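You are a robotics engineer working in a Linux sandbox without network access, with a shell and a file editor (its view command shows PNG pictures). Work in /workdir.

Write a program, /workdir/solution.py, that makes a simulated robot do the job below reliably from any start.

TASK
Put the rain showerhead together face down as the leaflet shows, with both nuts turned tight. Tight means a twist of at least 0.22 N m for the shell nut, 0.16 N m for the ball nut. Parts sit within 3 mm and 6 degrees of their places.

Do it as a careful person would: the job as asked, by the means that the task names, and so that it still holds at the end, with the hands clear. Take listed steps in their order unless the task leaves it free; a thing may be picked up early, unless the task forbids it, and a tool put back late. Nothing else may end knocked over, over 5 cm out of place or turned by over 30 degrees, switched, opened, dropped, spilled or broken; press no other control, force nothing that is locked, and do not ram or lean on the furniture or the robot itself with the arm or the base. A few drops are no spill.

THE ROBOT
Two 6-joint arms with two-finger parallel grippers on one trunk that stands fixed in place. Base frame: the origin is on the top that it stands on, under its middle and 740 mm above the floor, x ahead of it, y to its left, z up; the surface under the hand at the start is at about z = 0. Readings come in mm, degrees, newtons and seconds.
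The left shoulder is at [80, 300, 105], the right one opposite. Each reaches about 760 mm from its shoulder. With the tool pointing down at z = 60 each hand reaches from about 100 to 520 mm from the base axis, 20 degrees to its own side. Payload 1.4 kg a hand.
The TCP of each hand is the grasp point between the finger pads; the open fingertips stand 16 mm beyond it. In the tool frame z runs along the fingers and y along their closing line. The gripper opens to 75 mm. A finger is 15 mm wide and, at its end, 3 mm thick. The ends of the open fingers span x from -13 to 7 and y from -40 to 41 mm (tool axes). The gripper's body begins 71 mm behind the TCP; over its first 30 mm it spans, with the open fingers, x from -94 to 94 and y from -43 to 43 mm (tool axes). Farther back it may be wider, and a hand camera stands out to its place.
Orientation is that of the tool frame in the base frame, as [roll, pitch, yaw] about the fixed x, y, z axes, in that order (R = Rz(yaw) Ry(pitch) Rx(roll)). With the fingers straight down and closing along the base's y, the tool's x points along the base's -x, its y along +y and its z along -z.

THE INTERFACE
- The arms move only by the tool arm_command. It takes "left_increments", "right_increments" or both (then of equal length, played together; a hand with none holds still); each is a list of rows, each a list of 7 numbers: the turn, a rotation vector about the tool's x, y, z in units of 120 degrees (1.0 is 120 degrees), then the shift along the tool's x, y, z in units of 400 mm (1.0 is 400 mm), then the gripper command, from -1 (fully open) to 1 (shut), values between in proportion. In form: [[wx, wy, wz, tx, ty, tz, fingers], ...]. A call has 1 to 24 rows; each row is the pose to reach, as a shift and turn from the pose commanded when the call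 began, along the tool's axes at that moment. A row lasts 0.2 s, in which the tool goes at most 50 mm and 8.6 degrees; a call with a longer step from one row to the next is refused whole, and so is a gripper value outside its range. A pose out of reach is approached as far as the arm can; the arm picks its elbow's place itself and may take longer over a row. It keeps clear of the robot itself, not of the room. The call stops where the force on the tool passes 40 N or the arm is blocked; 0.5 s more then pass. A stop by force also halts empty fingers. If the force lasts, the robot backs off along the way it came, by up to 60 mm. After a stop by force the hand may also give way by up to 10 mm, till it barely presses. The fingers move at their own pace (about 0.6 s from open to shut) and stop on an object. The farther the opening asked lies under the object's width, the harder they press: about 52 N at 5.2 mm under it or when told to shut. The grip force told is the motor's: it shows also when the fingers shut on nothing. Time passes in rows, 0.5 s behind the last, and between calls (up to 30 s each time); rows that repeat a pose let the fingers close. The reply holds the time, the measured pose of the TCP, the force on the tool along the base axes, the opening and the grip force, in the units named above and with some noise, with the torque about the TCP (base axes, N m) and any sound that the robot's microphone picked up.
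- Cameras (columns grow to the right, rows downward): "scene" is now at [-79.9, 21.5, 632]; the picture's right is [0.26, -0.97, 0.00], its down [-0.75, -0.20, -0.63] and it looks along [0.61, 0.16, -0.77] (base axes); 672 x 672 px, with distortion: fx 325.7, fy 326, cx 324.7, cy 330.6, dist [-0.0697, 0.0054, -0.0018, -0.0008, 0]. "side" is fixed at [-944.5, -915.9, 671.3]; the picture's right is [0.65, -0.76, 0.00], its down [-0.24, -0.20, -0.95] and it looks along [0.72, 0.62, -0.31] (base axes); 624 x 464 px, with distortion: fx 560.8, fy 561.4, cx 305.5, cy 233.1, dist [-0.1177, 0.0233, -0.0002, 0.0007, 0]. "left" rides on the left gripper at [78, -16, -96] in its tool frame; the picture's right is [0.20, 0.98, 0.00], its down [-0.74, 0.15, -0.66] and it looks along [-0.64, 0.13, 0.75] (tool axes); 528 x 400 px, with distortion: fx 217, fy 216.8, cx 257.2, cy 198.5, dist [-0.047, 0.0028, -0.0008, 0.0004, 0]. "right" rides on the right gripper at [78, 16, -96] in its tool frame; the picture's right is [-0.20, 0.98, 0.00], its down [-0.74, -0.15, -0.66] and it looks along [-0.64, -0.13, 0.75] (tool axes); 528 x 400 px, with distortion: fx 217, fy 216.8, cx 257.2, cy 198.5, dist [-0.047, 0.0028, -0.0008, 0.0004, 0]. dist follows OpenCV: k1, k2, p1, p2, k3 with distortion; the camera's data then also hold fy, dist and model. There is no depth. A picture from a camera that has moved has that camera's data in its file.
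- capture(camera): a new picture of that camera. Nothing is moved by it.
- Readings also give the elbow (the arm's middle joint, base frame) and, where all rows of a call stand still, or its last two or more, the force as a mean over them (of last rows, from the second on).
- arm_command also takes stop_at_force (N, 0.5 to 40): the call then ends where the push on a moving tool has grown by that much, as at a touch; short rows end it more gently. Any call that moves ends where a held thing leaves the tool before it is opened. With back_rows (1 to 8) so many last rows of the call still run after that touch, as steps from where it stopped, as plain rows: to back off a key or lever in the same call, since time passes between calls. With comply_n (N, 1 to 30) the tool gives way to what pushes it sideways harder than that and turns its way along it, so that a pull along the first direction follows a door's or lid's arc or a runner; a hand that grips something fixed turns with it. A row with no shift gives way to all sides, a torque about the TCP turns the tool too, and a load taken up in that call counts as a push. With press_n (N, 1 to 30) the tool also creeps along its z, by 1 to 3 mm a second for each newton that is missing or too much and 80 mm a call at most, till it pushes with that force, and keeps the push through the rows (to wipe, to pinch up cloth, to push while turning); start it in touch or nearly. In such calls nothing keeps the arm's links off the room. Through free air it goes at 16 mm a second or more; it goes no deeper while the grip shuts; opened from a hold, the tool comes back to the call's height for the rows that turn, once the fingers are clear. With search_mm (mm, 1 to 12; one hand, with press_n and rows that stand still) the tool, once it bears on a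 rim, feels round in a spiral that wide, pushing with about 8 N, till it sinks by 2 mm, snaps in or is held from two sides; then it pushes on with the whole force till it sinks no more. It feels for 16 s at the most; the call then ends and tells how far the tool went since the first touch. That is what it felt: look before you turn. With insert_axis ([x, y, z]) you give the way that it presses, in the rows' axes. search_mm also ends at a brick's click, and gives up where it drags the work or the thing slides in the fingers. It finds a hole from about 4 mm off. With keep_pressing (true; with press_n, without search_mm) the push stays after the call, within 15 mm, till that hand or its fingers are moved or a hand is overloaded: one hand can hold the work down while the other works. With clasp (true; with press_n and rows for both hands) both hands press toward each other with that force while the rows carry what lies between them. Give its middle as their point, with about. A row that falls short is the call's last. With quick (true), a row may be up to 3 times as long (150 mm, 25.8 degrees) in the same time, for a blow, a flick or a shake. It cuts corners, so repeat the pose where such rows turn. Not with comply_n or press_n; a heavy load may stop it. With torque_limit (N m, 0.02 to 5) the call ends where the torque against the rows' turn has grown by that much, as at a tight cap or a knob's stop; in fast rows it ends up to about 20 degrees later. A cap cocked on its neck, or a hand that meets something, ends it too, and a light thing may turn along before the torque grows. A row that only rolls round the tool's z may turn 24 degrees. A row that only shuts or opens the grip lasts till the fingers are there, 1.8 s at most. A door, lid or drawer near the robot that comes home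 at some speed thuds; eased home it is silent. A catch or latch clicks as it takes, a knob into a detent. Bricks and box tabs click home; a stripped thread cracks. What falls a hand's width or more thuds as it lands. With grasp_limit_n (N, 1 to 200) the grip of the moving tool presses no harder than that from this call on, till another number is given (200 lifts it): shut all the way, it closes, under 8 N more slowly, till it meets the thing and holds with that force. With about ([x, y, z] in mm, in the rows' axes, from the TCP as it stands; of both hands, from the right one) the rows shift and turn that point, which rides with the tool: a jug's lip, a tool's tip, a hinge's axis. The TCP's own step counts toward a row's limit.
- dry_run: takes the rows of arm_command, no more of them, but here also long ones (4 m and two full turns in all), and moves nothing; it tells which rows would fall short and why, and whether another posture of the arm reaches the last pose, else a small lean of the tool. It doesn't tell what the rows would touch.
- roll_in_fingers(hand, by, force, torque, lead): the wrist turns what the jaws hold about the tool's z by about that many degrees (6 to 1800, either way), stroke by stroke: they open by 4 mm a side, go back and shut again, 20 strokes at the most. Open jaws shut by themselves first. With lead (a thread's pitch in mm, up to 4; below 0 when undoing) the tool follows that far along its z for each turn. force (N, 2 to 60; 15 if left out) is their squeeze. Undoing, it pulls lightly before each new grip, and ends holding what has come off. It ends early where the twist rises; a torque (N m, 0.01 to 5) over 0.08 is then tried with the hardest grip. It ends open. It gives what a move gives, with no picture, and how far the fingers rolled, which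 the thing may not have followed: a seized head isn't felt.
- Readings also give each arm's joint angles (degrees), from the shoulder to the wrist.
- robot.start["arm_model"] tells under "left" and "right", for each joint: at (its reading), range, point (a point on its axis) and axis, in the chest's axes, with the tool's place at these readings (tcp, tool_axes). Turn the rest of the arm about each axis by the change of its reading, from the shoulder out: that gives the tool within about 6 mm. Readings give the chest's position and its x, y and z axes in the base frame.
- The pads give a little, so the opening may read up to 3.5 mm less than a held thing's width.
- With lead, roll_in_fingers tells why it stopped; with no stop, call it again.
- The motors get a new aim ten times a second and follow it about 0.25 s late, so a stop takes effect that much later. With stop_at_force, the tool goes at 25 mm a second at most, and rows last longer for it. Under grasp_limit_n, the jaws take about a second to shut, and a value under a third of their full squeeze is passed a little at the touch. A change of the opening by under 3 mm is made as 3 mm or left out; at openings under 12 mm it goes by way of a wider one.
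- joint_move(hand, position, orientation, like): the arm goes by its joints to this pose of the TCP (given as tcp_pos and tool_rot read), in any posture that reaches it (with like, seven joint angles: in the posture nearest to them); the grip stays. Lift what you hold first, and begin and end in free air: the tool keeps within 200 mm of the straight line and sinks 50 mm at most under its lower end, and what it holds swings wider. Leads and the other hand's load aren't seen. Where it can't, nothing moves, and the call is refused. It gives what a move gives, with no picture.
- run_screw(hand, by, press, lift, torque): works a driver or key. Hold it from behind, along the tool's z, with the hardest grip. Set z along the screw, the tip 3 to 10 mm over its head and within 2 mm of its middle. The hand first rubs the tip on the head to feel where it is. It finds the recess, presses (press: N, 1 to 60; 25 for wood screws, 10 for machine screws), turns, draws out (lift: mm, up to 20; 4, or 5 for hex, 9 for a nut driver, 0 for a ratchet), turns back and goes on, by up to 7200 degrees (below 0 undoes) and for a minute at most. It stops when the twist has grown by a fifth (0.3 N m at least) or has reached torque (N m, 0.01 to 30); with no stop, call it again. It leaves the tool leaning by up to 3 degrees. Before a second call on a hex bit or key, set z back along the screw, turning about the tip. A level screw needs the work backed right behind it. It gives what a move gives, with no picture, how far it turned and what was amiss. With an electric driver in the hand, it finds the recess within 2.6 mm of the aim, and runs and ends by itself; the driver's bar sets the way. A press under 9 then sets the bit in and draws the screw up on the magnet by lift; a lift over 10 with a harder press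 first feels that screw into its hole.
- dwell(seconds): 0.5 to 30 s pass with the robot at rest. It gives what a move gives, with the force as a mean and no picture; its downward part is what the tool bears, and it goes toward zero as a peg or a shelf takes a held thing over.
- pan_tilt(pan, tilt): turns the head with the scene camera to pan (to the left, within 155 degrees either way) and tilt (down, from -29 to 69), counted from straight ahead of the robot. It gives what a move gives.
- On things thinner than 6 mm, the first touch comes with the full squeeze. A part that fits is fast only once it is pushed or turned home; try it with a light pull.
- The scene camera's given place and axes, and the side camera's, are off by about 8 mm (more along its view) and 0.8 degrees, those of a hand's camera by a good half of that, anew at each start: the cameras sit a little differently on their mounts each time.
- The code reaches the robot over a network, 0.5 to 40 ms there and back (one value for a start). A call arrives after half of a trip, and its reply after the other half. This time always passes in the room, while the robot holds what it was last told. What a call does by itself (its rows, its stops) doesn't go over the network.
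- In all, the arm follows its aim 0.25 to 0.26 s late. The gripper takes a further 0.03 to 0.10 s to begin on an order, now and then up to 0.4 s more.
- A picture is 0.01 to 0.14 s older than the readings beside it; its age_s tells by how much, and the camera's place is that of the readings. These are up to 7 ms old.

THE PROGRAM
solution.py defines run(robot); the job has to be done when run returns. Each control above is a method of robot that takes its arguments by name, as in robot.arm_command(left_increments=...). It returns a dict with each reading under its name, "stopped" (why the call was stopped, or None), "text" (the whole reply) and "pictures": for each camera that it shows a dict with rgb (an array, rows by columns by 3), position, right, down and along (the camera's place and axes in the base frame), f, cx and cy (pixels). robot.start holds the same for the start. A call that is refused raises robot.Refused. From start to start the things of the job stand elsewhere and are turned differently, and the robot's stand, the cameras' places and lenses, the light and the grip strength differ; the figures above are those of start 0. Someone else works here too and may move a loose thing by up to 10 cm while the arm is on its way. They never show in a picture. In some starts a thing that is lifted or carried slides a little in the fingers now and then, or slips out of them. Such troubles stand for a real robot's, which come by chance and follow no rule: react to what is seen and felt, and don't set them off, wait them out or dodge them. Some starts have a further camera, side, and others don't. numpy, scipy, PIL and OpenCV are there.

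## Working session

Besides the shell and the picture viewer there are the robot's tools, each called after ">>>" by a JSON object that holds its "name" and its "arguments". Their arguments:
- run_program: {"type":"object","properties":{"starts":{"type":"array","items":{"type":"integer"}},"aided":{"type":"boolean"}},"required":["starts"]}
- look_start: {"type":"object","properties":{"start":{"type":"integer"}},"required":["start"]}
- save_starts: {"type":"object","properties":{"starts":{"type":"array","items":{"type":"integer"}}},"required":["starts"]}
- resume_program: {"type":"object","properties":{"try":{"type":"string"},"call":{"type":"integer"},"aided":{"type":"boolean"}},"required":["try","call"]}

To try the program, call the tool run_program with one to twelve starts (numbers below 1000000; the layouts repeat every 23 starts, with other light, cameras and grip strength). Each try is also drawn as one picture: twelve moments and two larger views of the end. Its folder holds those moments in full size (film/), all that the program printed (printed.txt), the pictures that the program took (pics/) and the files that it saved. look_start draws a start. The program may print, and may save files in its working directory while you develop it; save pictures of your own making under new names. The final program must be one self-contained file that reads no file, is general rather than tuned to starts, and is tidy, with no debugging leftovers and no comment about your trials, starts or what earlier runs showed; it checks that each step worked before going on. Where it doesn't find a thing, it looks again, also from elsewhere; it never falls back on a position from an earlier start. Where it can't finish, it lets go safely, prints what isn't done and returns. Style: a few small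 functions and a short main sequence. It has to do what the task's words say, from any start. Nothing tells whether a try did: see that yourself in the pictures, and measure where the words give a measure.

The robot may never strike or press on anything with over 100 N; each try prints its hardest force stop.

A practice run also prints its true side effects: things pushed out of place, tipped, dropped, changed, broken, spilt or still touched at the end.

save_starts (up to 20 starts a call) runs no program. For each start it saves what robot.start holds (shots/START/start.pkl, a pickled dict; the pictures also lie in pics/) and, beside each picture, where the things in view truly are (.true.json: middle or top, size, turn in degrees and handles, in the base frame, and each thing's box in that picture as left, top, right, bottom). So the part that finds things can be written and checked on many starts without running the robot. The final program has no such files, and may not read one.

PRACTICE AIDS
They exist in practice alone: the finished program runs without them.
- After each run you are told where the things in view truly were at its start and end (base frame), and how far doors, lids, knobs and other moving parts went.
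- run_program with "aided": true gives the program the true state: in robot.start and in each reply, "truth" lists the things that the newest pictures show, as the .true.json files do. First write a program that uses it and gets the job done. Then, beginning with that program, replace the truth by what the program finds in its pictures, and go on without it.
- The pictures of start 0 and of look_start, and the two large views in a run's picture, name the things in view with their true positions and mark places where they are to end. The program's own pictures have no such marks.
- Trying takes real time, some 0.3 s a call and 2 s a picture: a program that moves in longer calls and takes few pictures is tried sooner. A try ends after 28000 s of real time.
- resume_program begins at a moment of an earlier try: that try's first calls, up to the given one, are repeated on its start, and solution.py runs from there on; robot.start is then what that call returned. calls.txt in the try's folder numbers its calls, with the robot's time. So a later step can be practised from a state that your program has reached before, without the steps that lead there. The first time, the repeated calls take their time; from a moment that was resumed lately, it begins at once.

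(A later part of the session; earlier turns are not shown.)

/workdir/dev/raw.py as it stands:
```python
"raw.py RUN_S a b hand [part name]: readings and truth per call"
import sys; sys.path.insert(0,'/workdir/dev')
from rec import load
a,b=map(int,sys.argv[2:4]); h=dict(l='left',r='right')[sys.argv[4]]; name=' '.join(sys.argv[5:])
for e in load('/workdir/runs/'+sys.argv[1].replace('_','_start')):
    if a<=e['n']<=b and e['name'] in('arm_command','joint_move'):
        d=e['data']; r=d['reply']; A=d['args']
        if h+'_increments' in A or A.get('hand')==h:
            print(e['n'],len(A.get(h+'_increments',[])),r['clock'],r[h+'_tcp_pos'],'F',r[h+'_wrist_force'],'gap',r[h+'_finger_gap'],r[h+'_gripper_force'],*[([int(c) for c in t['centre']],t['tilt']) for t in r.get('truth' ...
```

>>> {"name": "run_program", "arguments": {"starts": [89,90,91,92,93,94,95,96,97,98,99], "aided": true}}

```text
start 89: the program ran to its end; ended at 1293 s after 1116 calls; force stops 0; side effects: none; picture: runs/056_start89/film.png
truly, at the start (base frame, mm): face plate middle [396.0, 236.0, 38.0], turned -103.0 degrees; nozzle pad middle [570.0, 252.0, 10.0], turned -79.0 degrees; nozzle pad middle [190.0, 170.0, 10.0], turned 128.0 degrees; nozzle pad middle [388.0, -236.0, 10.0], turned -119.0 degrees; nozzle pad middle [152.0, -233.0, 10.0], turned 82.0 degrees; nozzle pad middle [328.0, -29.0, 10.0], turned 176.0 degrees; nozzle pad middle [444.0, 86.0, 10.0], turned 150.0 degrees; jet ring middle [113.0, 58.0, 4.0], turned -98.0 degrees; spreader disc middle [404.0, 443.0, 7.0], turned 174.0 degrees; stem seal middle [235.0, -72.0, 4.0], turned 115.0 degrees; back shell middle [329.0, 729.0, 17.0], turned -120.0 degrees; flow limiter middle [515.0, 93.0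, 6.0], turned 49.0 degrees; ball seat middle [587.0, -37.0, 5.0], turned -95.0 degrees; ball joint middle [469.0, 606.0, 20.0], turned 71.0 degrees; inlet strainer middle [538.0, 542.0, 8.0], turned 87.0 degrees; shell nut middle [577.0, 385.0, 5.0], turned -18.0 degrees
truly, at the end (base frame, mm): face plate middle [238.0, 21.0, 38.0], turned 49.0 degrees; nozzle pad middle [190.0, 30.0, 13.0], turned 169.0 degrees; nozzle pad middle [287.0, 11.0, 13.0], turned -12.0 degrees; nozzle pad middle [221.0, 68.0, 13.0], turned 108.0 degrees; nozzle pad middle [270.0, 59.0, 13.0], turned 51.0 degrees; nozzle pad middle [255.0, -26.0, 13.0], turned -70.0 degrees; spreader disc middle [237.0, 22.0, 19.0], turned -70.0 degrees; stem seal middle [237.0, 22.0, 30.0], turned -8.0 degrees; back shell middle [238.0, 21.0, 31.0], turned -32.0 degrees; flow limiter middle [238.0, 21.0, 74.0], turned -64.0 degrees; ball seat middle [238.0, 21.0, 81.0], turned -164.0 degrees; ball joint middle [238.0, 21.0, 101.0], turned -123.0 degrees; inlet strainer middle [238.0, 21.0, 121.0], turned 1.0 degrees; shell nut middle [238.0, 21.0, 54.0], turned 104.0 degrees; ball nut middle [238.0, 21.0, 83.0], turned -109.0 degrees
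jet ring: the left arm stopped: out of reach

start 90: the program ran to its end; ended at 1437 s after 1179 calls; force stops 0; side effects: none; picture: runs/056_start90/film.png
truly, at the start (base frame, mm): face plate middle [464.0, 213.0, 38.0], turned -134.0 degrees; nozzle pad middle [275.0, 6.0, 10.0], turned -15.0 degrees; nozzle pad middle [325.0, 320.0, 10.0], turned 148.0 degrees; nozzle pad middle [167.0, 43.0, 10.0], turned -96.0 degrees; nozzle pad middle [544.0, 90.0, 10.0], turned -12.0 degrees; nozzle pad middle [278.0, -283.0, 10.0], turned -30.0 degrees; nozzle pad middle [246.0, -101.0, 10.0], turned 61.0 degrees; jet ring middle [269.0, 230.0, 4.0], turned 31.0 degrees; spreader disc middle [372.0, 502.0, 7.0], turned -31.0 degrees; stem seal middle [132.0, -66.0, 4.0], turned 5.0 degrees; back shell middle [808.0, 344.0, 17.0], turned -10.0 degrees; flow limiter middle [43.0, 95.0, 6.0], turned 128.0 degrees; ball seat middle [349.0, -82.0, 5.0], turned -147.0 degrees; ball joint middle [641.0, 496.0, 20.0], turned -157.0 degrees; inlet strainer middle [540.0, 704.0, 8.0], turned 156.0 degrees; shell nut middle [430.0, 6.0, 5.0], turned -134.0 degrees
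truly, at the end (base frame, mm): face plate middle [229.0, 19.0, 38.0], turned -2.0 degrees; nozzle pad middle [279.0, 16.0, 13.0], turned -2.0 degrees; nozzle pad middle [253.0, -25.0, 13.0], turned -62.0 degrees; nozzle pad middle [256.0, 62.0, 13.0], turned 58.0 degrees; nozzle pad middle [203.0, -23.0, 13.0], turned -122.0 degrees; nozzle pad middle [206.0, 63.0, 13.0], turned 117.0 degrees; nozzle pad middle [180.0, 21.0, 13.0], turned 177.0 degrees; jet ring middle [229.0, 19.0, 7.0], turned 170.0 degrees; spreader disc middle [229.0, 19.0, 19.0], turned 58.0 degrees; stem seal middle [230.0, 19.0, 30.0], turned 163.0 degrees; back shell middle [229.0, 19.0, 31.0], turned 109.0 degrees; flow limiter middle [229.0, 19.0, 74.0], turned -28.0 degrees; ball seat middle [229.0, 19.0, 81.0], turned 119.0 degrees; ball joint middle [229.0, 19.0, 101.0], turned 27.0 degrees; inlet strainer middle [229.0, 19.0, 121.0], turned 44.0 degrees; shell nut middle [229.0, 19.0, 54.0], turned 17.0 degrees
jet ring: the nozzle pad is not where it was

start 91: the program ran to its end; ended at 1330 s after 1095 calls; force stops 0; side effects: none; picture: runs/056_start91/film.png
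truly, at the start (base frame, mm): face plate middle [389.0, -8.0, 38.0], turned 153.0 degrees; nozzle pad middle [236.0, 89.0, 10.0], turned 91.0 degrees; nozzle pad middle [158.0, -217.0, 10.0], turned -7.0 degrees; nozzle pad middle [247.0, -338.0, 10.0], turned -101.0 degrees; nozzle pad middle [278.0, -162.0, 10.0], turned -9.0 degrees; nozzle pad middle [195.0, 22.0, 10.0], turned 92.0 degrees; nozzle pad middle [497.0, -262.0, 10.0], turned -9.0 degrees; jet ring middle [207.0, -67.0, 4.0], turned 91.0 degrees; spreader disc middle [359.0, 216.0, 7.0], turned -20.0 degrees; stem seal middle [335.0, -475.0, 4.0], turned -179.0 degrees; back shell middle [437.0, 425.0, 17.0], turned 3.0 degrees; flow limiter middle [492.0, -337.0, 6.0], turned 41.0 degrees; ball seat middle [504.0, -386.0, 5.0], turned 80.0 degrees; ball joint middle [524.0, 231.0, 20.0], turned -175.0 degrees; inlet strainer middle [591.0, 177.0, 8.0], turned -168.0 degrees; shell nut middle [542.0, 130.0, 5.0], turned -84.0 degrees
truly, at the end (base frame, mm): face plate middle [234.0, 11.0, 38.0], turned -37.0 degrees; nozzle pad middle [240.0, 61.0, 13.0], turned 84.0 degrees; nozzle pad middle [195.0, 41.0, 13.0], turned 143.0 degrees; nozzle pad middle [275.0, -19.0, 13.0], turned -37.0 degrees; nozzle pad middle [280.0, 31.0, 13.0], turned 23.0 degrees; jet ring middle [234.0, 12.0, 7.0], turned -59.0 degrees; spreader disc middle [235.0, 10.0, 19.0], turned 143.0 degrees; stem seal middle [235.0, 11.0, 30.0], turned 110.0 degrees; back shell middle [235.0, 11.0, 31.0], turned 104.0 degrees; flow limiter middle [234.0, 11.0, 74.0], turned 16.0 degrees; ball seat middle [235.0, 11.0, 81.0], turned 50.0 degrees; ball joint middle [235.0, 11.0, 101.0], turned 21.0 degrees; inlet strainer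 middle [235.0, 11.0, 121.0], turned 135.0 degrees; shell nut middle [234.0, 11.0, 54.0], turned 49.0 degrees; ball nut middle [234.0, 11.0, 83.0], turned 130.0 degrees
nozzle pad: the right arm stopped: out of reach

start 92: the program ran to its end; ended at 1253 s after 1011 calls; force stops 0; side effects: none; picture: runs/056_start92/film.png
truly, at the start (base frame, mm): face plate middle [323.0, 190.0, 38.0], turned -17.0 degrees; nozzle pad middle [359.0, 17.0, 10.0], turned -28.0 degrees; nozzle pad middle [315.0, -261.0, 10.0], turned -72.0 degrees; nozzle pad middle [401.0, -191.0, 10.0], turned 173.0 degrees; nozzle pad middle [211.0, -181.0, 10.0], turned -58.0 degrees; nozzle pad middle [508.0, -92.0, 10.0], turned 169.0 degrees; nozzle pad middle [224.0, 28.0, 10.0], turned -143.0 degrees; jet ring middle [471.0, 76.0, 4.0], turned -144.0 degrees; spreader disc middle [208.0, 426.0, 7.0], turned -156.0 degrees; stem seal middle [196.0, -78.0, 4.0], turned 14.0 degrees; back shell middle [317.0, 733.0, 17.0], turned 1.0 degrees; flow limiter middle [490.0, -3.0, 6.0], turned -94.0 degrees; ball seat middle [551.0, -188.0, 5.0], turned 93.0 degrees; ball joint middle [471.0, 449.0, 20.0], turned 122.0 degrees; inlet strainer middle [286.0, 608.0, 8.0], turned -172.0 degrees; shell nut middle [524.0, 317.0, 5.0], turned -86.0 degrees
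truly, at the end (base frame, mm): face plate middle [233.0, 6.0, 38.0], turned 114.0 degrees; nozzle pad middle [213.0, 52.0, 13.0], turned 114.0 degrees; nozzle pad middle [203.0, -33.0, 13.0], turned -124.0 degrees; nozzle pad middle [185.0, 12.0, 13.0], turned 174.0 degrees; nozzle pad middle [283.0, 2.0, 13.0], turned -6.0 degrees; nozzle pad middle [253.0, -39.0, 13.0], turned -67.0 degrees; jet ring middle [233.0, 6.0, 7.0], turned -11.0 degrees; spreader disc middle [232.0, 6.0, 19.0], turned -126.0 degrees; stem seal middle [232.0, 7.0, 30.0], turned 179.0 degrees; back shell middle [233.0, 6.0, 31.0], turned 54.0 degrees; flow limiter middle [233.0, 7.0, 74.0], turned 179.0 degrees; ball seat middle [233.0, 7.0, 81.0], turned 37.0 degrees; ball joint middle [233.0, 6.0, 101.0], turned -67.0 degrees; inlet strainer middle [233.0, 6.0, 121.0], turned 64.0 degrees; shell nut middle [233.0, 6.0, 54.0], turned 20.0 degrees; ball nut middle [233.0, 6.0, 83.0], turned -66.0 degrees
jet ring: the jet ring is not where it was

start 93: the program ran to its end; ended at 1274 s after 1049 calls; force stops 0; side effects: none; picture: runs/056_start93/film.png
truly, at the start (base frame, mm): face plate middle [368.0, 69.0, 38.0], turned -60.0 degrees; nozzle pad middle [301.0, -132.0, 10.0], turned -76.0 degrees; nozzle pad middle [158.0, 47.0, 10.0], turned 119.0 degrees; nozzle pad middle [194.0, -121.0, 10.0], turned 92.0 degrees; nozzle pad middle [537.0, -209.0, 10.0], turned -102.0 degrees; nozzle pad middle [416.0, -200.0, 10.0], turned 145.0 degrees; nozzle pad middle [398.0, -322.0, 10.0], turned -143.0 degrees; jet ring middle [525.0, 80.0, 4.0], turned -48.0 degrees; spreader disc middle [354.0, 293.0, 7.0], turned -109.0 degrees; stem seal middle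 [510.0, -59.0, 4.0], turned 15.0 degrees; back shell middle [582.0, 466.0, 17.0], turned 133.0 degrees; flow limiter middle [314.0, -330.0, 6.0], turned -12.0 degrees; ball seat middle [504.0, -271.0, 5.0], turned 93.0 degrees; ball joint middle [511.0, 149.0, 20.0], turned -79.0 degrees; shell nut middle [574.0, 294.0, 5.0], turned 38.0 degrees; ball nut middle [331.0, 489.0, 16.0], turned -125.0 degrees
truly, at the end (base frame, mm): face plate middle [235.0, 2.0, 38.0], turned 90.0 degrees; nozzle pad middle [278.0, -23.0, 13.0], turned -30.0 degrees; nozzle pad middle [236.0, -48.0, 13.0], turned -90.0 degrees; nozzle pad middle [193.0, -23.0, 13.0], turned -151.0 degrees; nozzle pad middle [278.0, 28.0, 13.0], turned 31.0 degrees; nozzle pad middle [235.0, 52.0, 13.0], turned 90.0 degrees; jet ring middle [235.0, 2.0, 7.0], turned 89.0 degrees; spreader disc middle [235.0, 2.0, 19.0], turned 30.0 degrees; stem seal middle [236.0, 2.0, 30.0], turned -150.0 degrees; back shell middle [235.0, 2.0, 31.0], turned -134.0 degrees; flow limiter middle [235.0, 3.0, 74.0], turned -57.0 degrees; ball seat middle [235.0, 2.0, 81.0], turned 18.0 degrees; ball joint middle [235.0, 2.0, 101.0], turned 135.0 degrees; inlet strainer middle [235.0, 2.0, 121.0], turned 177.0 degrees; shell nut middle [235.0, 2.0, 54.0], turned 143.0 degrees; ball nut middle [235.0, 2.0, 83.0], turned 38.0 degrees
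jet ring: the left arm stopped: out of reach

start 94: the program ran to its end; ended at 2017 s after 1570 calls; force stops 0; side effects: none; picture: runs/056_start94/film.png
truly, at the start (base frame, mm): face plate middle [421.0, -174.0, 38.0], turned -58.0 degrees; nozzle pad middle [394.0, -339.0, 10.0], turned -171.0 degrees; nozzle pad middle [218.0, -267.0, 10.0], turned -56.0 degrees; nozzle pad middle [348.0, -641.0, 10.0], turned 177.0 degrees; nozzle pad middle [448.0, -426.0, 10.0], turned -6.0 degrees; nozzle pad middle [643.0, -585.0, 10.0], turned 163.0 degrees; nozzle pad middle [479.0, -548.0, 10.0], turned -82.0 degrees; jet ring middle [282.0, -498.0, 4.0], turned -83.0 degrees; spreader disc middle [186.0, 81.0, 7.0], turned -148.0 degrees; stem seal middle [580.0, -326.0, 4.0], turned -156.0 degrees; back shell middle [408.0, 136.0, 17.0], turned 178.0 degrees; flow limiter middle [215.0, -405.0, 6.0], turned 3.0 degrees; ball seat middle [550.0, -451.0, 5.0], turned 145.0 degrees; ball joint middle [185.0, -144.0, 20.0], turned 115.0 degrees; inlet strainer middle [439.0, -1.0, 8.0], turned 158.0 degrees; shell nut middle [511.0, 11.0, 5.0], turned 8.0 degrees
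truly, at the end (base frame, mm): face plate middle [226.0, 8.0, 38.0], turned -91.0 degrees; nozzle pad middle [182.0, 33.0, 13.0], turned 150.0 degrees; nozzle pad middle [183.0, -16.0, 13.0], turned -151.0 degrees; nozzle pad middle [269.0, 33.0, 13.0], turned 30.0 degrees; nozzle pad middle [268.0, -17.0, 13.0], turned -30.0 degrees; nozzle pad middle [225.0, 58.0, 13.0], turned 90.0 degrees; jet ring middle [225.0, 8.0, 7.0], turned -50.0 degrees; spreader disc middle [226.0, 8.0, 19.0], turned 151.0 degrees; stem seal middle [225.0, 8.0, 30.0], turned 177.0 degrees; back shell middle [226.0, 9.0, 31.0], turned 66.0 degrees; flow limiter middle [225.0, 8.0, 74.0], turned 123.0 degrees; ball seat middle [225.0, 9.0, 81.0], turned -154.0 degrees; ball joint middle [225.0, 8.0, 101.0], turned 143.0 degrees; inlet strainer middle [439.0, -1.0, 8.0], turned 158.0 degrees; shell nut middle [226.0, 8.0, 54.0], turned -111.0 degrees; ball nut middle [226.0, 8.0, 88.0], turned -61.0 degrees
nozzle pad: the nozzle pad is not where it was
stem seal: the stem seal is not where it was
ball nut: the ball nut is not at its place
/workdir/dev/h.py:45: RuntimeWarning: invalid value encountered in arccos
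  t=true(part); c=part.pose()[:3]@np.r_[part.shape.middle,1]; tilt=np.degrees(np.arccos(min(1,part.pose()[2,2])))
ball nut: the ball nut is not where it was
ball nut: the ball nut is nowhere to be seen
ball nut: the ball nut is nowhere to be seen
ball nut: the ball nut is nowhere to be seen
ball nut: the ball nut is out of reach
ball nut: the ball nut is out of reach
ball nut: the ball nut is out of reach
ball nut: the ball nut is out of reach
Not fitted: ball nut, inlet strainer

start 95: the program ran to its end; ended at 1323 s after 1087 calls; force stops 0; side effects: none; picture: runs/056_start95/film.png
truly, at the start (base frame, mm): face plate middle [383.0, 180.0, 38.0], turned -92.0 degrees; nozzle pad middle [259.0, 297.0, 10.0], turned 100.0 degrees; nozzle pad middle [170.0, 25.0, 10.0], turned -38.0 degrees; nozzle pad middle [360.0, -222.0, 10.0], turned 145.0 degrees; nozzle pad middle [541.0, 176.0, 10.0], turned -175.0 degrees; nozzle pad middle [454.0, -299.0, 10.0], turned 104.0 degrees; nozzle pad middle [262.0, -225.0, 10.0], turned 87.0 degrees; jet ring middle [321.0, -64.0, 4.0], turned 130.0 degrees; spreader disc middle [369.0, 459.0, 7.0], turned -7.0 degrees; stem seal middle [151.0, -158.0, 4.0], turned 122.0 degrees; back shell middle [551.0, 643.0, 17.0], turned 61.0 degrees; flow limiter middle [536.0, -149.0, 6.0], turned 8.0 degrees; ball seat middle [235.0, -109.0, 5.0], turned -10.0 degrees; ball joint middle [611.0, 242.0, 20.0], turned -147.0 degrees; inlet strainer middle [300.0, 656.0, 8.0], turned 28.0 degrees; shell nut middle [562.0, 402.0, 5.0], turned -127.0 degrees
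truly, at the end (base frame, mm): face plate middle [234.0, 10.0, 38.0], turned 45.0 degrees; nozzle pad middle [187.0, 23.0, 13.0], turned 164.0 degrees; nozzle pad middle [200.0, -25.0, 13.0], turned -136.0 degrees; nozzle pad middle [270.0, 46.0, 13.0], turned 46.0 degrees; nozzle pad middle [282.0, -4.0, 13.0], turned -15.0 degrees; nozzle pad middle [222.0, 59.0, 13.0], turned 104.0 degrees; nozzle pad middle [247.0, -38.0, 13.0], turned -77.0 degrees; jet ring middle [234.0, 10.0, 7.0], turned -43.0 degrees; spreader disc middle [234.0, 10.0, 19.0], turned 105.0 degrees; stem seal middle [234.0, 10.0, 30.0], turned -34.0 degrees; back shell middle [234.0, 11.0, 31.0], turned 145.0 degrees; ball seat middle [234.0, 10.0, 81.0], turned -145.0 degrees; ball joint middle [235.0, 11.0, 101.0], turned 56.0 degrees; inlet strainer middle [235.0, 11.0, 121.0], turned -91.0 degrees; shell nut middle [234.0, 10.0, 54.0], turned -31.0 degrees; ball nut middle [234.0, 10.0, 83.0], turned 39.0 degrees

start 96: the program ran to its end; ended at 1239 s after 1025 calls; force stops 0; side effects: none; picture: runs/056_start96/film.png
truly, at the start (base frame, mm): face plate middle [378.0, 56.0, 38.0], turned -92.0 degrees; nozzle pad middle [266.0, 92.0, 10.0], turned -1.0 degrees; nozzle pad middle [372.0, -393.0, 10.0], turned -66.0 degrees; nozzle pad middle [425.0, -88.0, 10.0], turned -120.0 degrees; nozzle pad middle [179.0, -238.0, 10.0], turned -173.0 degrees; nozzle pad middle [362.0, -273.0, 10.0], turned 62.0 degrees; nozzle pad middle [480.0, -326.0, 10.0], turned -55.0 degrees; jet ring middle [535.0, -23.0, 4.0], turned -158.0 degrees; spreader disc middle [155.0, 131.0, 7.0], turned -96.0 degrees; stem seal middle [246.0, -29.0, 4.0], turned -4.0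 degrees; back shell middle [456.0, 376.0, 17.0], turned -90.0 degrees; flow limiter middle [232.0, -166.0, 6.0], turned 14.0 degrees; ball seat middle [563.0, -318.0, 5.0], turned -154.0 degrees; ball joint middle [292.0, 533.0, 20.0], turned -106.0 degrees; inlet strainer middle [344.0, 531.0, 8.0], turned 51.0 degrees; shell nut middle [510.0, 228.0, 5.0], turned -4.0 degrees
truly, at the end (base frame, mm): face plate middle [226.0, 10.0, 38.0], turned 60.0 degrees; nozzle pad middle [177.0, 10.0, 13.0], turned 179.0 degrees; nozzle pad middle [276.0, 10.0, 13.0], turned 0.0 degrees; nozzle pad middle [252.0, 52.0, 13.0], turned 59.0 degrees; nozzle pad middle [251.0, -33.0, 13.0], turned -60.0 degrees; nozzle pad middle [202.0, -33.0, 13.0], turned -121.0 degrees; spreader disc middle [226.0, 9.0, 19.0], turned 60.0 degrees; stem seal middle [227.0, 10.0, 30.0], turned -179.0 degrees; back shell middle [226.0, 10.0, 31.0], turned 15.0 degrees; flow limiter middle [226.0, 10.0, 74.0], turned -69.0 degrees; ball seat middle [227.0, 10.0, 81.0], turned 150.0 degrees; ball joint middle [227.0, 10.0, 101.0], turned 31.0 degrees; inlet strainer middle [227.0, 10.0, 121.0], turned -60.0 degrees; shell nut middle [226.0, 10.0, 54.0], turned 107.0 degrees; ball nut middle [226.0, 10.0, 83.0], turned -51.0 degrees
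nozzle pad: the right arm stopped: out of reach

start 97: the program ran to its end; ended at 1248 s after 1010 calls; force stops 0; side effects: none; picture: runs/056_start97/film.png
truly, at the start (base frame, mm): face plate middle [339.0, 66.0, 38.0], turned 174.0 degrees; nozzle pad middle [489.0, 117.0, 10.0], turned -169.0 degrees; nozzle pad middle [308.0, -93.0, 10.0], turned 104.0 degrees; nozzle pad middle [516.0, -262.0, 10.0], turned 154.0 degrees; nozzle pad middle [489.0, 312.0, 10.0], turned 132.0 degrees; nozzle pad middle [448.0, -151.0, 10.0], turned -139.0 degrees; nozzle pad middle [328.0, -189.0, 10.0], turned 113.0 degrees; jet ring middle [144.0, 25.0, 4.0], turned -153.0 degrees; spreader disc middle [326.0, 288.0, 7.0], turned 5.0 degrees; stem seal middle [461.0, -52.0, 4.0], turned 166.0 degrees; back shell middle [262.0, 530.0, 17.0], turned -84.0 degrees; flow limiter middle [210.0, -152.0, 6.0], turned -37.0 degrees; ball seat middle [117.0, -128.0, 5.0], turned -9.0 degrees; ball joint middle [454.0, 199.0, 20.0], turned 158.0 degrees; inlet strainer middle [249.0, 657.0, 8.0], turned 82.0 degrees; shell nut middle [209.0, 228.0, 5.0], turned -73.0 degrees
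truly, at the end (base frame, mm): face plate middle [234.0, 10.0, 38.0], turned -38.0 degrees; nozzle pad middle [227.0, -39.0, 13.0], turned -100.0 degrees; nozzle pad middle [189.0, -8.0, 13.0], turned -158.0 degrees; nozzle pad middle [281.0, 28.0, 13.0], turned 21.0 degrees; nozzle pad middle [195.0, 40.0, 13.0], turned 142.0 degrees; nozzle pad middle [242.0, 59.0, 13.0], turned 81.0 degrees; nozzle pad middle [274.0, -20.0, 13.0], turned -38.0 degrees; spreader disc middle [235.0, 10.0, 19.0], turned 142.0 degrees; stem seal middle [235.0, 10.0, 30.0], turned -16.0 degrees; back shell middle [234.0, 10.0, 31.0], turned -18.0 degrees; flow limiter middle [234.0, 10.0, 74.0], turned -155.0 degrees; ball seat middle [235.0, 10.0, 81.0], turned -110.0 degrees; ball joint middle [235.0, 10.0, 101.0], turned -10.0 degrees; inlet strainer middle [235.0, 10.0, 121.0], turned -34.0 degrees; shell nut middle [234.0, 10.0, 54.0], turned 22.0 degrees; ball nut middle [234.0, 10.0, 83.0], turned -111.0 degrees
spreader disc: the left arm stopped: stopped in row 11 (left hand): the held thing left the tool; the commanded pose is now the measured one

start 98: the program ran to its end; ended at 1338 s after 1122 calls; force stops 0; side effects: none; picture: runs/056_start98/film.png
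truly, at the start (base frame, mm): face plate middle [488.0, 188.0, 38.0], turned -99.0 degrees; nozzle pad middle [327.0, 4.0, 10.0], turned -144.0 degrees; nozzle pad middle [216.0, -334.0, 10.0], turned 85.0 degrees; nozzle pad middle [402.0, -297.0, 10.0], turned 170.0 degrees; nozzle pad middle [446.0, -128.0, 10.0], turned 64.0 degrees; nozzle pad middle [317.0, 157.0, 10.0], turned -137.0 degrees; nozzle pad middle [551.0, 44.0, 10.0], turned 4.0 degrees; jet ring middle [199.0, 54.0, 4.0], turned 114.0 degrees; spreader disc middle [304.0, 400.0, 7.0], turned 87.0 degrees; stem seal middle [228.0, -230.0, 4.0], turned -77.0 degrees; back shell middle [589.0, 484.0, 17.0], turned 158.0 degrees; flow limiter middle [287.0, -83.0, 6.0], turned -168.0 degrees; ball seat middle [275.0, -158.0, 5.0], turned -74.0 degrees; ball joint middle [323.0, 250.0, 20.0], turned -70.0 degrees; inlet strainer middle [151.0, 593.0, 8.0], turned -164.0 degrees; shell nut middle [197.0, 220.0, 5.0], turned 1.0 degrees
truly, at the end (base frame, mm): face plate middle [226.0, 5.0, 38.0], turned 33.0 degrees; nozzle pad middle [225.0, 55.0, 13.0], turned 93.0 degrees; nozzle pad middle [271.0, -16.0, 13.0], turned -27.0 degrees; nozzle pad middle [186.0, -21.0, 13.0], turned -148.0 degrees; nozzle pad middle [268.0, 32.0, 13.0], turned 35.0 degrees; nozzle pad middle [182.0, 27.0, 13.0], turned 154.0 degrees; jet ring middle [226.0, 6.0, 7.0], turned -116.0 degrees; spreader disc middle [227.0, 5.0, 19.0], turned 153.0 degrees; stem seal middle [227.0, 6.0, 30.0], turned 149.0 degrees; back shell middle [226.0, 5.0, 31.0], turned -109.0 degrees; flow limiter middle [226.0, 6.0, 74.0], turned 81.0 degrees; ball seat middle [226.0, 6.0, 81.0], turned -148.0 degrees; ball joint middle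 [227.0, 6.0, 101.0], turned 116.0 degrees; inlet strainer middle [227.0, 6.0, 121.0], turned 53.0 degrees; shell nut middle [226.0, 5.0, 54.0], turned 105.0 degrees; ball nut middle [226.0, 5.0, 83.0], turned 98.0 degrees
jet ring: the jet ring is not where it was

start 99: the program ran to its end; ended at 1327 s after 1126 calls; force stops 0; side effects: none; picture: runs/056_start99/film.png
truly, at the start (base frame, mm): face plate middle [306.0, 202.0, 38.0], turned 13.0 degrees; nozzle pad middle [267.0, -21.0, 10.0], turned 60.0 degrees; nozzle pad middle [333.0, -146.0, 10.0], turned -110.0 degrees; nozzle pad middle [93.0, -87.0, 10.0], turned -161.0 degrees; nozzle pad middle [452.0, -18.0, 10.0], turned -140.0 degrees; nozzle pad middle [200.0, 39.0, 10.0], turned -39.0 degrees; nozzle pad middle [254.0, -113.0, 10.0], turned -53.0 degrees; jet ring middle [399.0, 60.0, 4.0], turned -100.0 degrees; spreader disc middle [348.0, 483.0, 7.0], turned 145.0 degrees; stem seal middle [581.0, 211.0, 4.0], turned -73.0 degrees; back shell middle [707.0, 427.0, 17.0], turned -143.0 degrees; flow limiter middle [159.0, -49.0, 6.0], turned -67.0 degrees; ball seat middle [106.0, -199.0, 5.0], turned 144.0 degrees; ball joint middle [464.0, 188.0, 20.0], turned -51.0 degrees; inlet strainer middle [526.0, 413.0, 8.0], turned -148.0 degrees; shell nut middle [490.0, 281.0, 5.0], turned 83.0 degrees
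truly, at the end (base frame, mm): face plate middle [235.0, 14.0, 38.0], turned 143.0 degrees; nozzle pad middle [231.0, -36.0, 13.0], turned -96.0 degrees; nozzle pad middle [242.0, 64.0, 13.0], turned 83.0 degrees; nozzle pad middle [281.0, 34.0, 13.0], turned 24.0 degrees; nozzle pad middle [276.0, -15.0, 13.0], turned -36.0 degrees; nozzle pad middle [190.0, -5.0, 13.0], turned -157.0 degrees; nozzle pad middle [196.0, 44.0, 13.0], turned 143.0 degrees; jet ring middle [235.0, 14.0, 7.0], turned 43.0 degrees; spreader disc middle [235.0, 14.0, 19.0], turned -156.0 degrees; stem seal middle [236.0, 13.0, 30.0], turned 54.0 degrees; back shell middle [235.0, 15.0, 31.0], turned -34.0 degrees; flow limiter middle [236.0, 14.0, 74.0], turned -168.0 degrees; ball seat middle [236.0, 14.0, 81.0], turned 109.0 degrees; ball joint middle [236.0, 14.0, 101.0], turned 148.0 degrees; inlet strainer middle [235.0, 14.0, 121.0], turned 147.0 degrees; shell nut middle [235.0, 14.0, 54.0], turned 176.0 degrees
```

```bash
cd /workdir/dev; cp -r ../src ../bak/src_056; python jets.py 056 | head -30; grep -h "END ball_nut" ../runs/056_*/trace.txt; grep -n "CHECKPOINT\|!" ../runs/056_start94/trace.txt | tail -25 | cut -c1-170
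```

```text
056_start89   l1 lean 14 gap 44.1>47.2 F 5.6> 7.6 off  0.7 -0.8 move  0.5 -0.4 -10.6 z75 t0>1
056_start90   l1 lean 12 gap 45.3>47.4 F 4.3> 6.7 off  0.9  0.5 move -0.1 -0.3 -12.2 z71 t0>1
056_start91   r1 lean 15 gap 44.7>46.7 F 4.7> 7.8 off  0.0  0.0 move  0.4  0.2 -11.4 z72 t0>1
056_start92   l1 lean 30 gap 44.8>46.9 F 4.7> 7.2 off  0.5 -0.8 move -0.4 -0.5 -14.4 z72 t1>3
056_start93   l1 lean 18 gap 46.3>47.0 F 3.6> 8.0 off  0.0  0.0 move -0.6 -0.2 -14.2 z71 t1>6
056_start93   l1 lean 20 gap 44.9>46.8 F 4.9> 6.2 off  0.6 -0.8 move  0.2  0.1 -15.0 z71 t1>1
056_start94   r1 lean 15 gap 45.3>47.4 F 4.8> 8.2 off  0.0  0.0 move  0.4  0.3 -14.1 z72 t1>2
056_start95   r1 lean 17 gap 45.1>47.4 F 5.1> 8.3 off  0.0  0.0 move  0.1 -0.1 -14.5 z70 t0>3
056_start96   r1 lean 25 gap 44.9>46.9 F 4.9> 8.4 off  0.0  0.0 move  0.2 -0.4 -13.4 z71 t0>2
056_start97   r1 lean 12 gap 46.4>47.2 F 2.9> 7.1 off  0.0  0.0 move -0.2  0.3 -14.9 z71 t1>7
056_start98   l1 lean 15 gap 45.2>46.4 F 4.2> 9.3 off  0.5 -0.8 move  0.1 -0.2 -12.5 z74 t0>2
056_start99   l1 lean 24 gap 46.1>46.9 F 3.2> 7.5 off  0.0  0.0 move  0.0 -0.1 -12.3 z73 t1>8
056_start99   l2 lean 14 gap 47.5>47.5 F 7.2> 6.4 off -0.9 -0.5 move  0.3 -0.5 -12.2 z71 t1>2
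1116 1292 END ball_nut True TRUE r 0.0 z [67.0, 99.0] y-109 t0 plate [238.0, 21.0] y49
1179 1436 END ball_nut True no truth
1095 1329 END ball_nut True TRUE r 0.0 z [67.0, 99.0] y130 t0 plate [234.0, 11.0] y-37
1011 1252 END ball_nut True TRUE r 0.0 z [67.0, 99.0] y-66 t0 plate [233.0, 6.0] y114
1049 1273 END ball_nut True TRUE r 0.0 z [67.0, 99.0] y38 t0 plate [235.0, 2.0] y90
1570 2016 END ball_nut False TRUE r 0.0 z [72.0, 104.0] y-61 t0 plate [226.0, 8.0] y-91
1087 1322 END ball_nut True TRUE r 0.0 z [67.0, 99.0] y39 t0 plate [234.0, 10.0] y45
1025 1238 END ball_nut True TRUE r 0.0 z [67.0, 99.0] y-51 t0 plate [226.0, 10.0] y60
1010 1246 END ball_nut True TRUE r 0.0 z [67.0, 99.0] y-111 t0 plate [234.0, 10.0] y-38
1122 1336 END ball_nut True TRUE r 0.0 z [67.0, 99.0] y98 t0 plate [226.0, 5.0] y33
1126 1326 END ball_nut True no truth
276: 313  362 CHECKPOINT 313 nozzle pad
313: 352  408 CHECKPOINT 352 nozzle pad
342: 379  450   CHECKPOINT 379 dump
343: 379  450  !take_hold Trouble('the nozzle pad is not where it was')
385: 426  499 CHECKPOINT 426 spreader disc
425: 475  552 CHECKPOINT 475 stem seal
435: 482  566   CHECKPOINT 482 dump
436: 482  566  !take_hold Trouble('the stem seal is not where it was')
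491: 544  636 CHECKPOINT 544 back shell
531: 588  683 CHECKPOINT 588 shell nut
636: 734  908 CHECKPOINT 734 flow limiter
673: 770  949 CHECKPOINT 770 ball seat
712: 808  998 CHECKPOINT 808 ball joint
749: 860 1054 CHECKPOINT 860 ball nut
797: 910 1106    CHECKPOINT 910 dump
798: 910 1106   !find_in_place Trouble('the ball nut is not at its place')
846: 982 1207   CHECKPOINT 982 dump
847: 982 1207  !examine Trouble('the ball nut is not where it was')
930:1118 1391 !fit Trouble('the ball nut is nowhere to be seen')
1012:1252 1578 !fit Trouble('the ball nut is nowhere to be seen')
1094:1386 1772 !fit Trouble('the ball nut is nowhere to be seen')
1184:1524 1967  !move Trouble('the ball nut is out of reach')
1198:1536 1980  !move Trouble('the ball nut is out of reach')
1212:1549 1994  !move Trouble('the ball nut is out of reach')
1226:1563 2009  !move Trouble('the ball nut is out of reach')
```

```bash
cd /workdir/dev; sed -n '749,850p;1170,1200p' ../runs/056_start94/trace.txt | cut -c1-230
```

```text
 860 1054 CHECKPOINT 860 ball nut
 860 1054 >fit ball_nut ball_nut
 860 1054  choose_grasp ball_nut (15,25,0,35,-10) . = (9.49,4.37,15,L) [0]
 860 1054  >take_hold ball_nut (9.49,4.37,15,L)
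 862 1057   travel R [ 249.3 -316.6  140. ] = None [2] [-0.4 -1.5  0.9]
 863 1060   travel L [387.1 325.1  75.9] = None [1] [-1.8  0.6 -0.6]
 865 1061   look L
 865 1061   look L banut:0.83/1
 866 1063   poise L [388.9 325.7  29.4] [ 1.2  0.  16. ] 6 5 = None [1] [ 5.7 -0.5  0.2]
 867 1063   look L banut:0.80/1
 867 1063   poise L [388.4 325.1  29.7] [ 1.2  0.  16. ] 6 0.80 = None [0] [5.2 0.1 0.7]
 868 1064   dip L [388.4 325.1  29.2] [ 1.2  0.  16. ] = 0.47 [1] [0.4 0.8 0.5] [-2.5 -0.5  0.5] 
 869 1066   shut L 50 = None [1] 33.80 55.00
 869 1066  take_hold = L [9]
 871 1067  load 0.83/0/88 [ 0.5  0.2  0.1  0.9 -0.4 -0. ]
 875 1074  travel L [225.5  11.3 164.9] = None [4] [-2.6 -0.7  0.6]
 877 1077   travel R [ 398.  -158.8  151.6] = None [2] [4.2 1.6 2.1]
 877 1077  watch R 121 = None [2] [ 139.4 -288.4  178.4]
 878 1077  look L faplat:0.62/0 bashel:0.62/2 shnut:0.72/1 baseat:0.71/1 bajoin:0.58/1
 878 1077  load 0.63/0/87 0.60/0/87 0.60/0/87 [ 0.2  0.1 -0.2  0.1 -0.3  0. ]
 879 1077  look R faplat:0.59/4 bashel:0.82/0 shnut:0.81/1 baseat:0.72/1 bajoin:0.58/1 banut:0.73/4
 879 1077  >insert L ball_nut 260
 880 1079   poise L [224.8  10.7 150.6] [ 4.3  0.1 29.2] 4 3 = None [1] [3.3 1.7 0.7]
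 881 1079   look L faplat:0.66/3 bashel:0.66/1 shnut:0.75/1 baseat:0.73/1 bajoin:0.73/0
 881 1079   load 0.69/0/87 0.69/0/87 0.69/0/87 [ 0.1 -0.   0.  -0.1 -0.2 -0.2]
 882 1079   look R faplat:0.57/2 bashel:0.82/1 shnut:0.74/1 baseat:0.70/1 bajoin:0.50/1 banut:0.72/3
 886 1084   poise L [224.6  11.  151. ] [ 3.9  0.2 29.7] 4 0.25 = None [4] [2.5 0.  0.2]
 887 1085   dip L [224.6  11.  151. ] [ 3.9  0.2 29.7] 9 = -8.74 [1] [-8.8  0.1  0.1] [-2.8  1.6 -0.9] ball nut: est [226.8   7.4 128.4] tilt 2.0
 888 1085   look L faplat:0.70/2 bashel:0.65/2 shnut:0.67/1 baseat:0.79/1 bajoin:0.57/1
 888 1085   load 0.76/1/88 [-0.5 -0.1  0.2 -0.1  0.3 -0. ]
 889 1085   look R faplat:0.51/2 bashel:0.81/0 shnut:0.76/1 baseat:0.68/1 bajoin:0.61/1 banut:0.53/2
 889 1085  >slide_home L ball_nut 260
 891 1087   look L faplat:0.46/17 #bashel:0.30/4 #shnut:0.34/1/c0.6 #baseat:0.38/24/c0.6 #bajoin:0.29/15
 891 1087   load 0.68/1/55 [-0.2  0.1 -0.   0.2  0.  -0.2]
 892 1087   look R #faplat:0.62/43 #bashel:0.77/53 #shnut:0.70/58 #baseat:0.57/3/c0.1 bajoin:0.60/1 banut:0.68/4
 895 1092   press L [227.5  17.3 102. ] [ 4.6  0.4 29.5] 7 = 1.93 [2] [ 2.3  3.1 -2.4] ball nut: est [228.6  10.9  90.7] tilt 1.1
 896 1092   look L faplat:0.46/1 #bashel:0.27/5 #shnut:0.33/1/c0.5 #baseat:0.64/4/c0.1 #bajoin:0.35/7
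 896 1092   load 0.61/2/49 0.66/2/49 #0.40/12/26 [ 0.2  0.2 -0.4 -0.   0.4 -0.1]
 897 1092   look R #faplat:0.28/20 #bashel:0.69/62 #shnut:0.71/66 bajoin:0.50/0 banut:0.60/8
 900 1097   press L [229.   17.8 101.8] [ 4.9  0.4 29.2] 11 = 2.32 [2] [ 2.8  3.1 -3.9] ball nut: est [228.6  10.6  91.4] tilt 1.2
 901 1097   look L faplat:0.75/1 #bashel:0.29/6 #shnut:0.29/4/c0.5 #baseat:0.54/1/c0.1 bajoin:0.43/10
 901 1097   load 0.67/0/50 [ 0.2 -0.   0.1  0.2 -0.3  0. ]
 902 1097   look R #faplat:0.28/28 #bashel:0.75/58 #shnut:0.73/60 bajoin:0.52/1 banut:0.61/3
 905 1102   press L [227.4  18.3 100.7] [ 5.2  0.4 28.1] 15 = 1.23 [2] [ 2.5  3.6 -3.8] ball nut: est [226.8  11.8  91.1] tilt 1.5
 907 1104  >inspect L ball_nut ball_nut
 909 1106   look L faplat:0.51/1 #bashel:0.31/15 #shnut:0.34/7/c0.5 #baseat:0.60/16/c0.1 #bajoin:0.38/2
 910 1106   look R #faplat:0.37/8 #bashel:0.78/39 #shnut:0.72/34 bajoin:0.64/11
 910 1106    FORGET ball nut: est [225.6  16.2  89.1] tilt 9.2
 910 1106    CHECKPOINT 910 dump
 910 1106   !find_in_place Trouble('the ball nut is not at its place')
 910 1106 >recover . ball_nut
 914 1114  travel L [249.3 316.6 140. ] = None [2] [-3.2  1.1 -1.6]
 917 1118  travel R [ 249.3 -316.6  140. ] = None [2] [-0.4  2.   0.7]
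 919 1118  look S #bashel:0.61/27
 921 1118  look S instra:0.72/0
 923 1118  look S instra:0.64/0
 925 1118  look S instra:0.62/0
 925 1118  >search .
 927 1118   look S instra:0.58/0
 929 1118   look S instra:0.58/0
 931 1118   look S instra:0.61/0
 933 1140   travel L [233.2 400.  150. ] = None [2] [-0.6  0.6 -0.5]
 934 1140   look L
 936 1140   look S instra:0.61/0
 938 1147   travel L [128.4 487.9 150. ] = None [2] [-0.5  1.9 -0.1]
 939 1147   look L
 941 1147   look S instra:0.60/0
 943 1154   travel L [125.  478.5 150. ] = None [2] [-0.4  0.5  0.4]
 946 1154   look S instra:0.62/0
 948 1160   travel L [238.5 365.  150. ] = None [2] [ 0.  -0.8 -1.1]
 949 1160   look L
 951 1160   look S instra:0.65/0
 953 1167   travel L [398.7 270.4 150. ] = None [2] [2.  1.6 0. ]
 954 1167   look L instra:0.84/1
 956 1167   look S instra:0.63/0
 958 1175   travel L [188.6 146.8 150. ] = None [2] [-0.6 -0.3  0.7]
 959 1175   look L instra:0.73/3 faplat:0.54/8
 961 1175   look S instra:0.61/0
 963 1183   travel L [182.1 154.5 150. ] = None [2] [-0.8  0.5 -0.5]
 964 1183   look L instra:0.80/1 #faplat:0.35/0
 966 1183   look S instra:0.64/0
 968 1189   travel L [250. 300. 150.] = None [2] [2.1 2.2 1.8]
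 969 1189   look L
 971 1189   look S instra:0.61/0
 973 1197   travel L [282.2 240.5 150. ] = None [2] [-0.6 -0.1 -0.5]
 974 1197   look L faplat:0.58/3
 974 1197   FOUND ball nut: est [ 249.2 -119.8   17.4] tilt 90.0 true [226   8  88] y-61 t0
 976 1200   travel L [249.3 316.6 140. ] = None [2] [ 0.6 -0.9  0.8]
 976 1200 >fit ball_nut ball_nut
 976 1200  >examine ball_nut [0. 0. 1.]
 977 1200   choose_grasp ball_nut (15,25,0,35,42) . = (6.64,43.60,15,R) [1]
 979 1203   travel R [ 246.7 -121.8   78.3] = None [2] [-0.5  1.2  0.7]
 980 1203   look R #faplat:0.23/17 instra:0.68/0
 980 1203   choose_grasp ball_nut (15,25,0,35,42) . = (18.61,-46.40,15,R) [0]
 981 1207   travel R [ 246.7 -117.7   77.9] = None [1] [-0.3 -0.8  0.9]
 982 1207   look R instra:0.91/0
 982 1207   FORGET ball nut: est [ 249.2 -119.8   15.9] tilt nan true [226   8  88] y-61 t0
 982 1207   CHECKPOINT 982 dump
 982 1207  !examine Trouble('the ball nut is not where it was')
 982 1207 >recover . ball_nut
 986 1212  travel R [ 249.3 -316.6  140. ] = None [2] [-1.2 -0.5 -0.7]
 988 1212  look S #bashel:0.75/29
1514 1952   look S instra:0.64/0
1515 1960   travel R [ 329.  -323.5  150. ] = None [1] [ 1.9 -0.2 -0.2]
1516 1960   look R
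1516 1960   FOUND ball nut: est [ 666.1 -406.6   17.4] tilt 90.0 true [226   8  88] y-61 t0
1518 1962   travel R [ 249.3 -316.6  140. ] = None [2] [ 1.7 -0.4 -0.5]
1518 1962 >fit ball_nut ball_nut
1518 1962  >examine ball_nut [0. 0. 1.]
1519 1962   choose_grasp ball_nut (15,25,0,35,42) . = (75.28,20.02,47,R) [1]
1521 1965   travel R [ 657.7 -410.    77.2] = None [2] [ 1.5 -0.5  2.3]
1522 1965   choose_grasp ball_nut (15,25,0,35,42) . = (135.26,20.02,47,R) [0]
1523 1967   travel R [ 657.7 -409.9   76.5] = None [1] [2.4 0.2 4. ]
1524 1967   LIES ball nut: est [ 666.4 -413.3   17.5] tilt 90.1 true [226   8  88] y-61 t0 t90d90:34 t90d100:16 t90d-80:7 t90d-90:-0 t90d110:-26 t90d-70:-27
1524 1967  >move ball_nut .
1524 1967   choose_grasp ball_nut (15,25,0,35,42) . = (250,0,0,None) [0]
1524 1967  !move Trouble('the ball nut is out of reach')
1524 1967 >recover . ball_nut
1528 1973  travel R [ 249.3 -316.6  140. ] = None [2] [-1.3 -1.5  0.5]
1530 1973  look S #bashel:0.67/27
1530 1973  >search .
1530 1973 >fit ball_nut ball_nut
1530 1973  >examine ball_nut [0. 0. 1.]
1531 1973   choose_grasp ball_nut (15,25,0,35,42) . = (70.85,19.42,47,R) [1]
1533 1978   travel R [ 658.1 -416.6   75.7] = None [2] [0.6 0.5 1.6]
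1534 1978   choose_grasp ball_nut (15,25,0,35,42) . = (130.83,19.42,47,R) [0]
1535 1980   travel R [ 658.3 -416.6   75.9] = None [1] [0.3 1.4 2.3]
1536 1980   LIES ball nut: est [ 666.9 -414.4   17.5] tilt 90.1 true [226   8  88] y-61 t0 t90d90:61 t90d100:28 t90d-80:18 t90d-90:13 t90d80:-21 t90d110:-25
1536 1980  >move ball_nut .
1536 1980   choose_grasp ball_nut (15,25,0,35,42) . = (250,0,0,None) [0]
1536 1980  !move Trouble('the ball nut is out of reach')
1536 1980 >recover . ball_nut
1540 1986  travel R [ 249.3 -316.6  140. ] = None [2] [-2.1 -0.4  0.5]
```

```bash
cd /workdir/dev; cat see.py | head -40; python see.py 056_start94 888:all 891:all 892:all 909:all; python raw.py 056_start94 886 896 l "face plate" | head -20
```

```text
"usage: see.py RUN n[:name] ... -> m1.png ; overlays of the fits in the pictures of these calls"
import sys; sys.path.insert(0,'/workdir/dev')
from h import *
from rec import load,pics
from plot import grid
S=module()
def crop(pic,fits,focus,size=400,pad=1.3,flip=True,dots=True):
    if focus:
        px=np.vstack([pic.marks(f[2],f[3])[0] for f in focus]); c=(px.min(0)+px.max(0))/2; z=size/(np.ptp(px,axis=0).max()*pad+10)
    else: c=pic.size/2; z=size/pic.size.max()
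    s=-z if flip else z
    M=np.array([[s,0,size/2-s*c[0]],[0,s,size/2-s*c[1]]])
    im=cv2.warpAffine((255*np.clip(pic.rgb[...,::-1]/255,0,1)**.7).astype(np.uint8),M,(size,size),flags=cv2.INTER_CUBIC)
    for f in fits if dots else []:
        for u in pic.marks(f[2],f[3])[0]@M[:,:2].T+M[:,2]: cv2.circle(im,tuple(np.int32(u*16)),14,(0,255,0) if f[1] else (0,0,255),-1,cv2.LINE_AA,4)
    return im
if __name__=='__main__':
    run=sys.argv[1]; run=run if '/' in run else sorted(glob.glob(f'/workdir/runs/*{run}' if '_' in run else f'/workdir/runs/*_start{run}'))[-1]
    opt=dict(a.split('=') for a in sys.argv[2:] if '=' in a); A=[(a+':').split(':')[:2] for a in sys.argv[2:] if '=' not in a]; N={int(a) for a,_ in A}
    P={p['n']:p for p in pics(run,lambda n,t,c:n in N)}; F={}
    for e in load(run):
        if e['name']=='seen': F.setdefault(e['n'],[]).extend(e['data'])
    ims=[]
    for n,name in A:
        p=P[int(n)]; fits=F.get(int(n),[]); pic=S.Picture(p['pic'])
        im=crop(pic,fits,[f for f in fits if name!='all' and name in f[0]],int(opt.get('size',400)),float(opt.get('pad',1.3)),p['cam']!='scene',int(opt.get('dots',1)))
        cv2.putText(im,f"{n} {p['cam']}",(3,15),0,.5,(0,255,255)); ims.append(im)
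    cv2.imwrite('/workdir/m1.png',grid(ims,min(len(ims),int(opt.get('n',4)))))Traceback (most recent call last):
  File "/workdir/dev/raw.py", line 5, in <module>
    for e in load('/workdir/runs/'+sys.argv[1].replace('_','_start')):
             ~~~~^^^^^^^^^^^^^^^^^^^^^^^^^^^^^^^^^^^^^^^^^^^^^^^^^^^^
  File "/workdir/dev/rec.py", line 25, in load
    with open(run+'/calls.pkl','rb') as f:
         ~~~~^^^^^^^^^^^^^^^^^^^^^^^
FileNotFoundError: [Errno 2] No such file or directory: '/workdir/runs/056_startstart94/calls.pkl'
```

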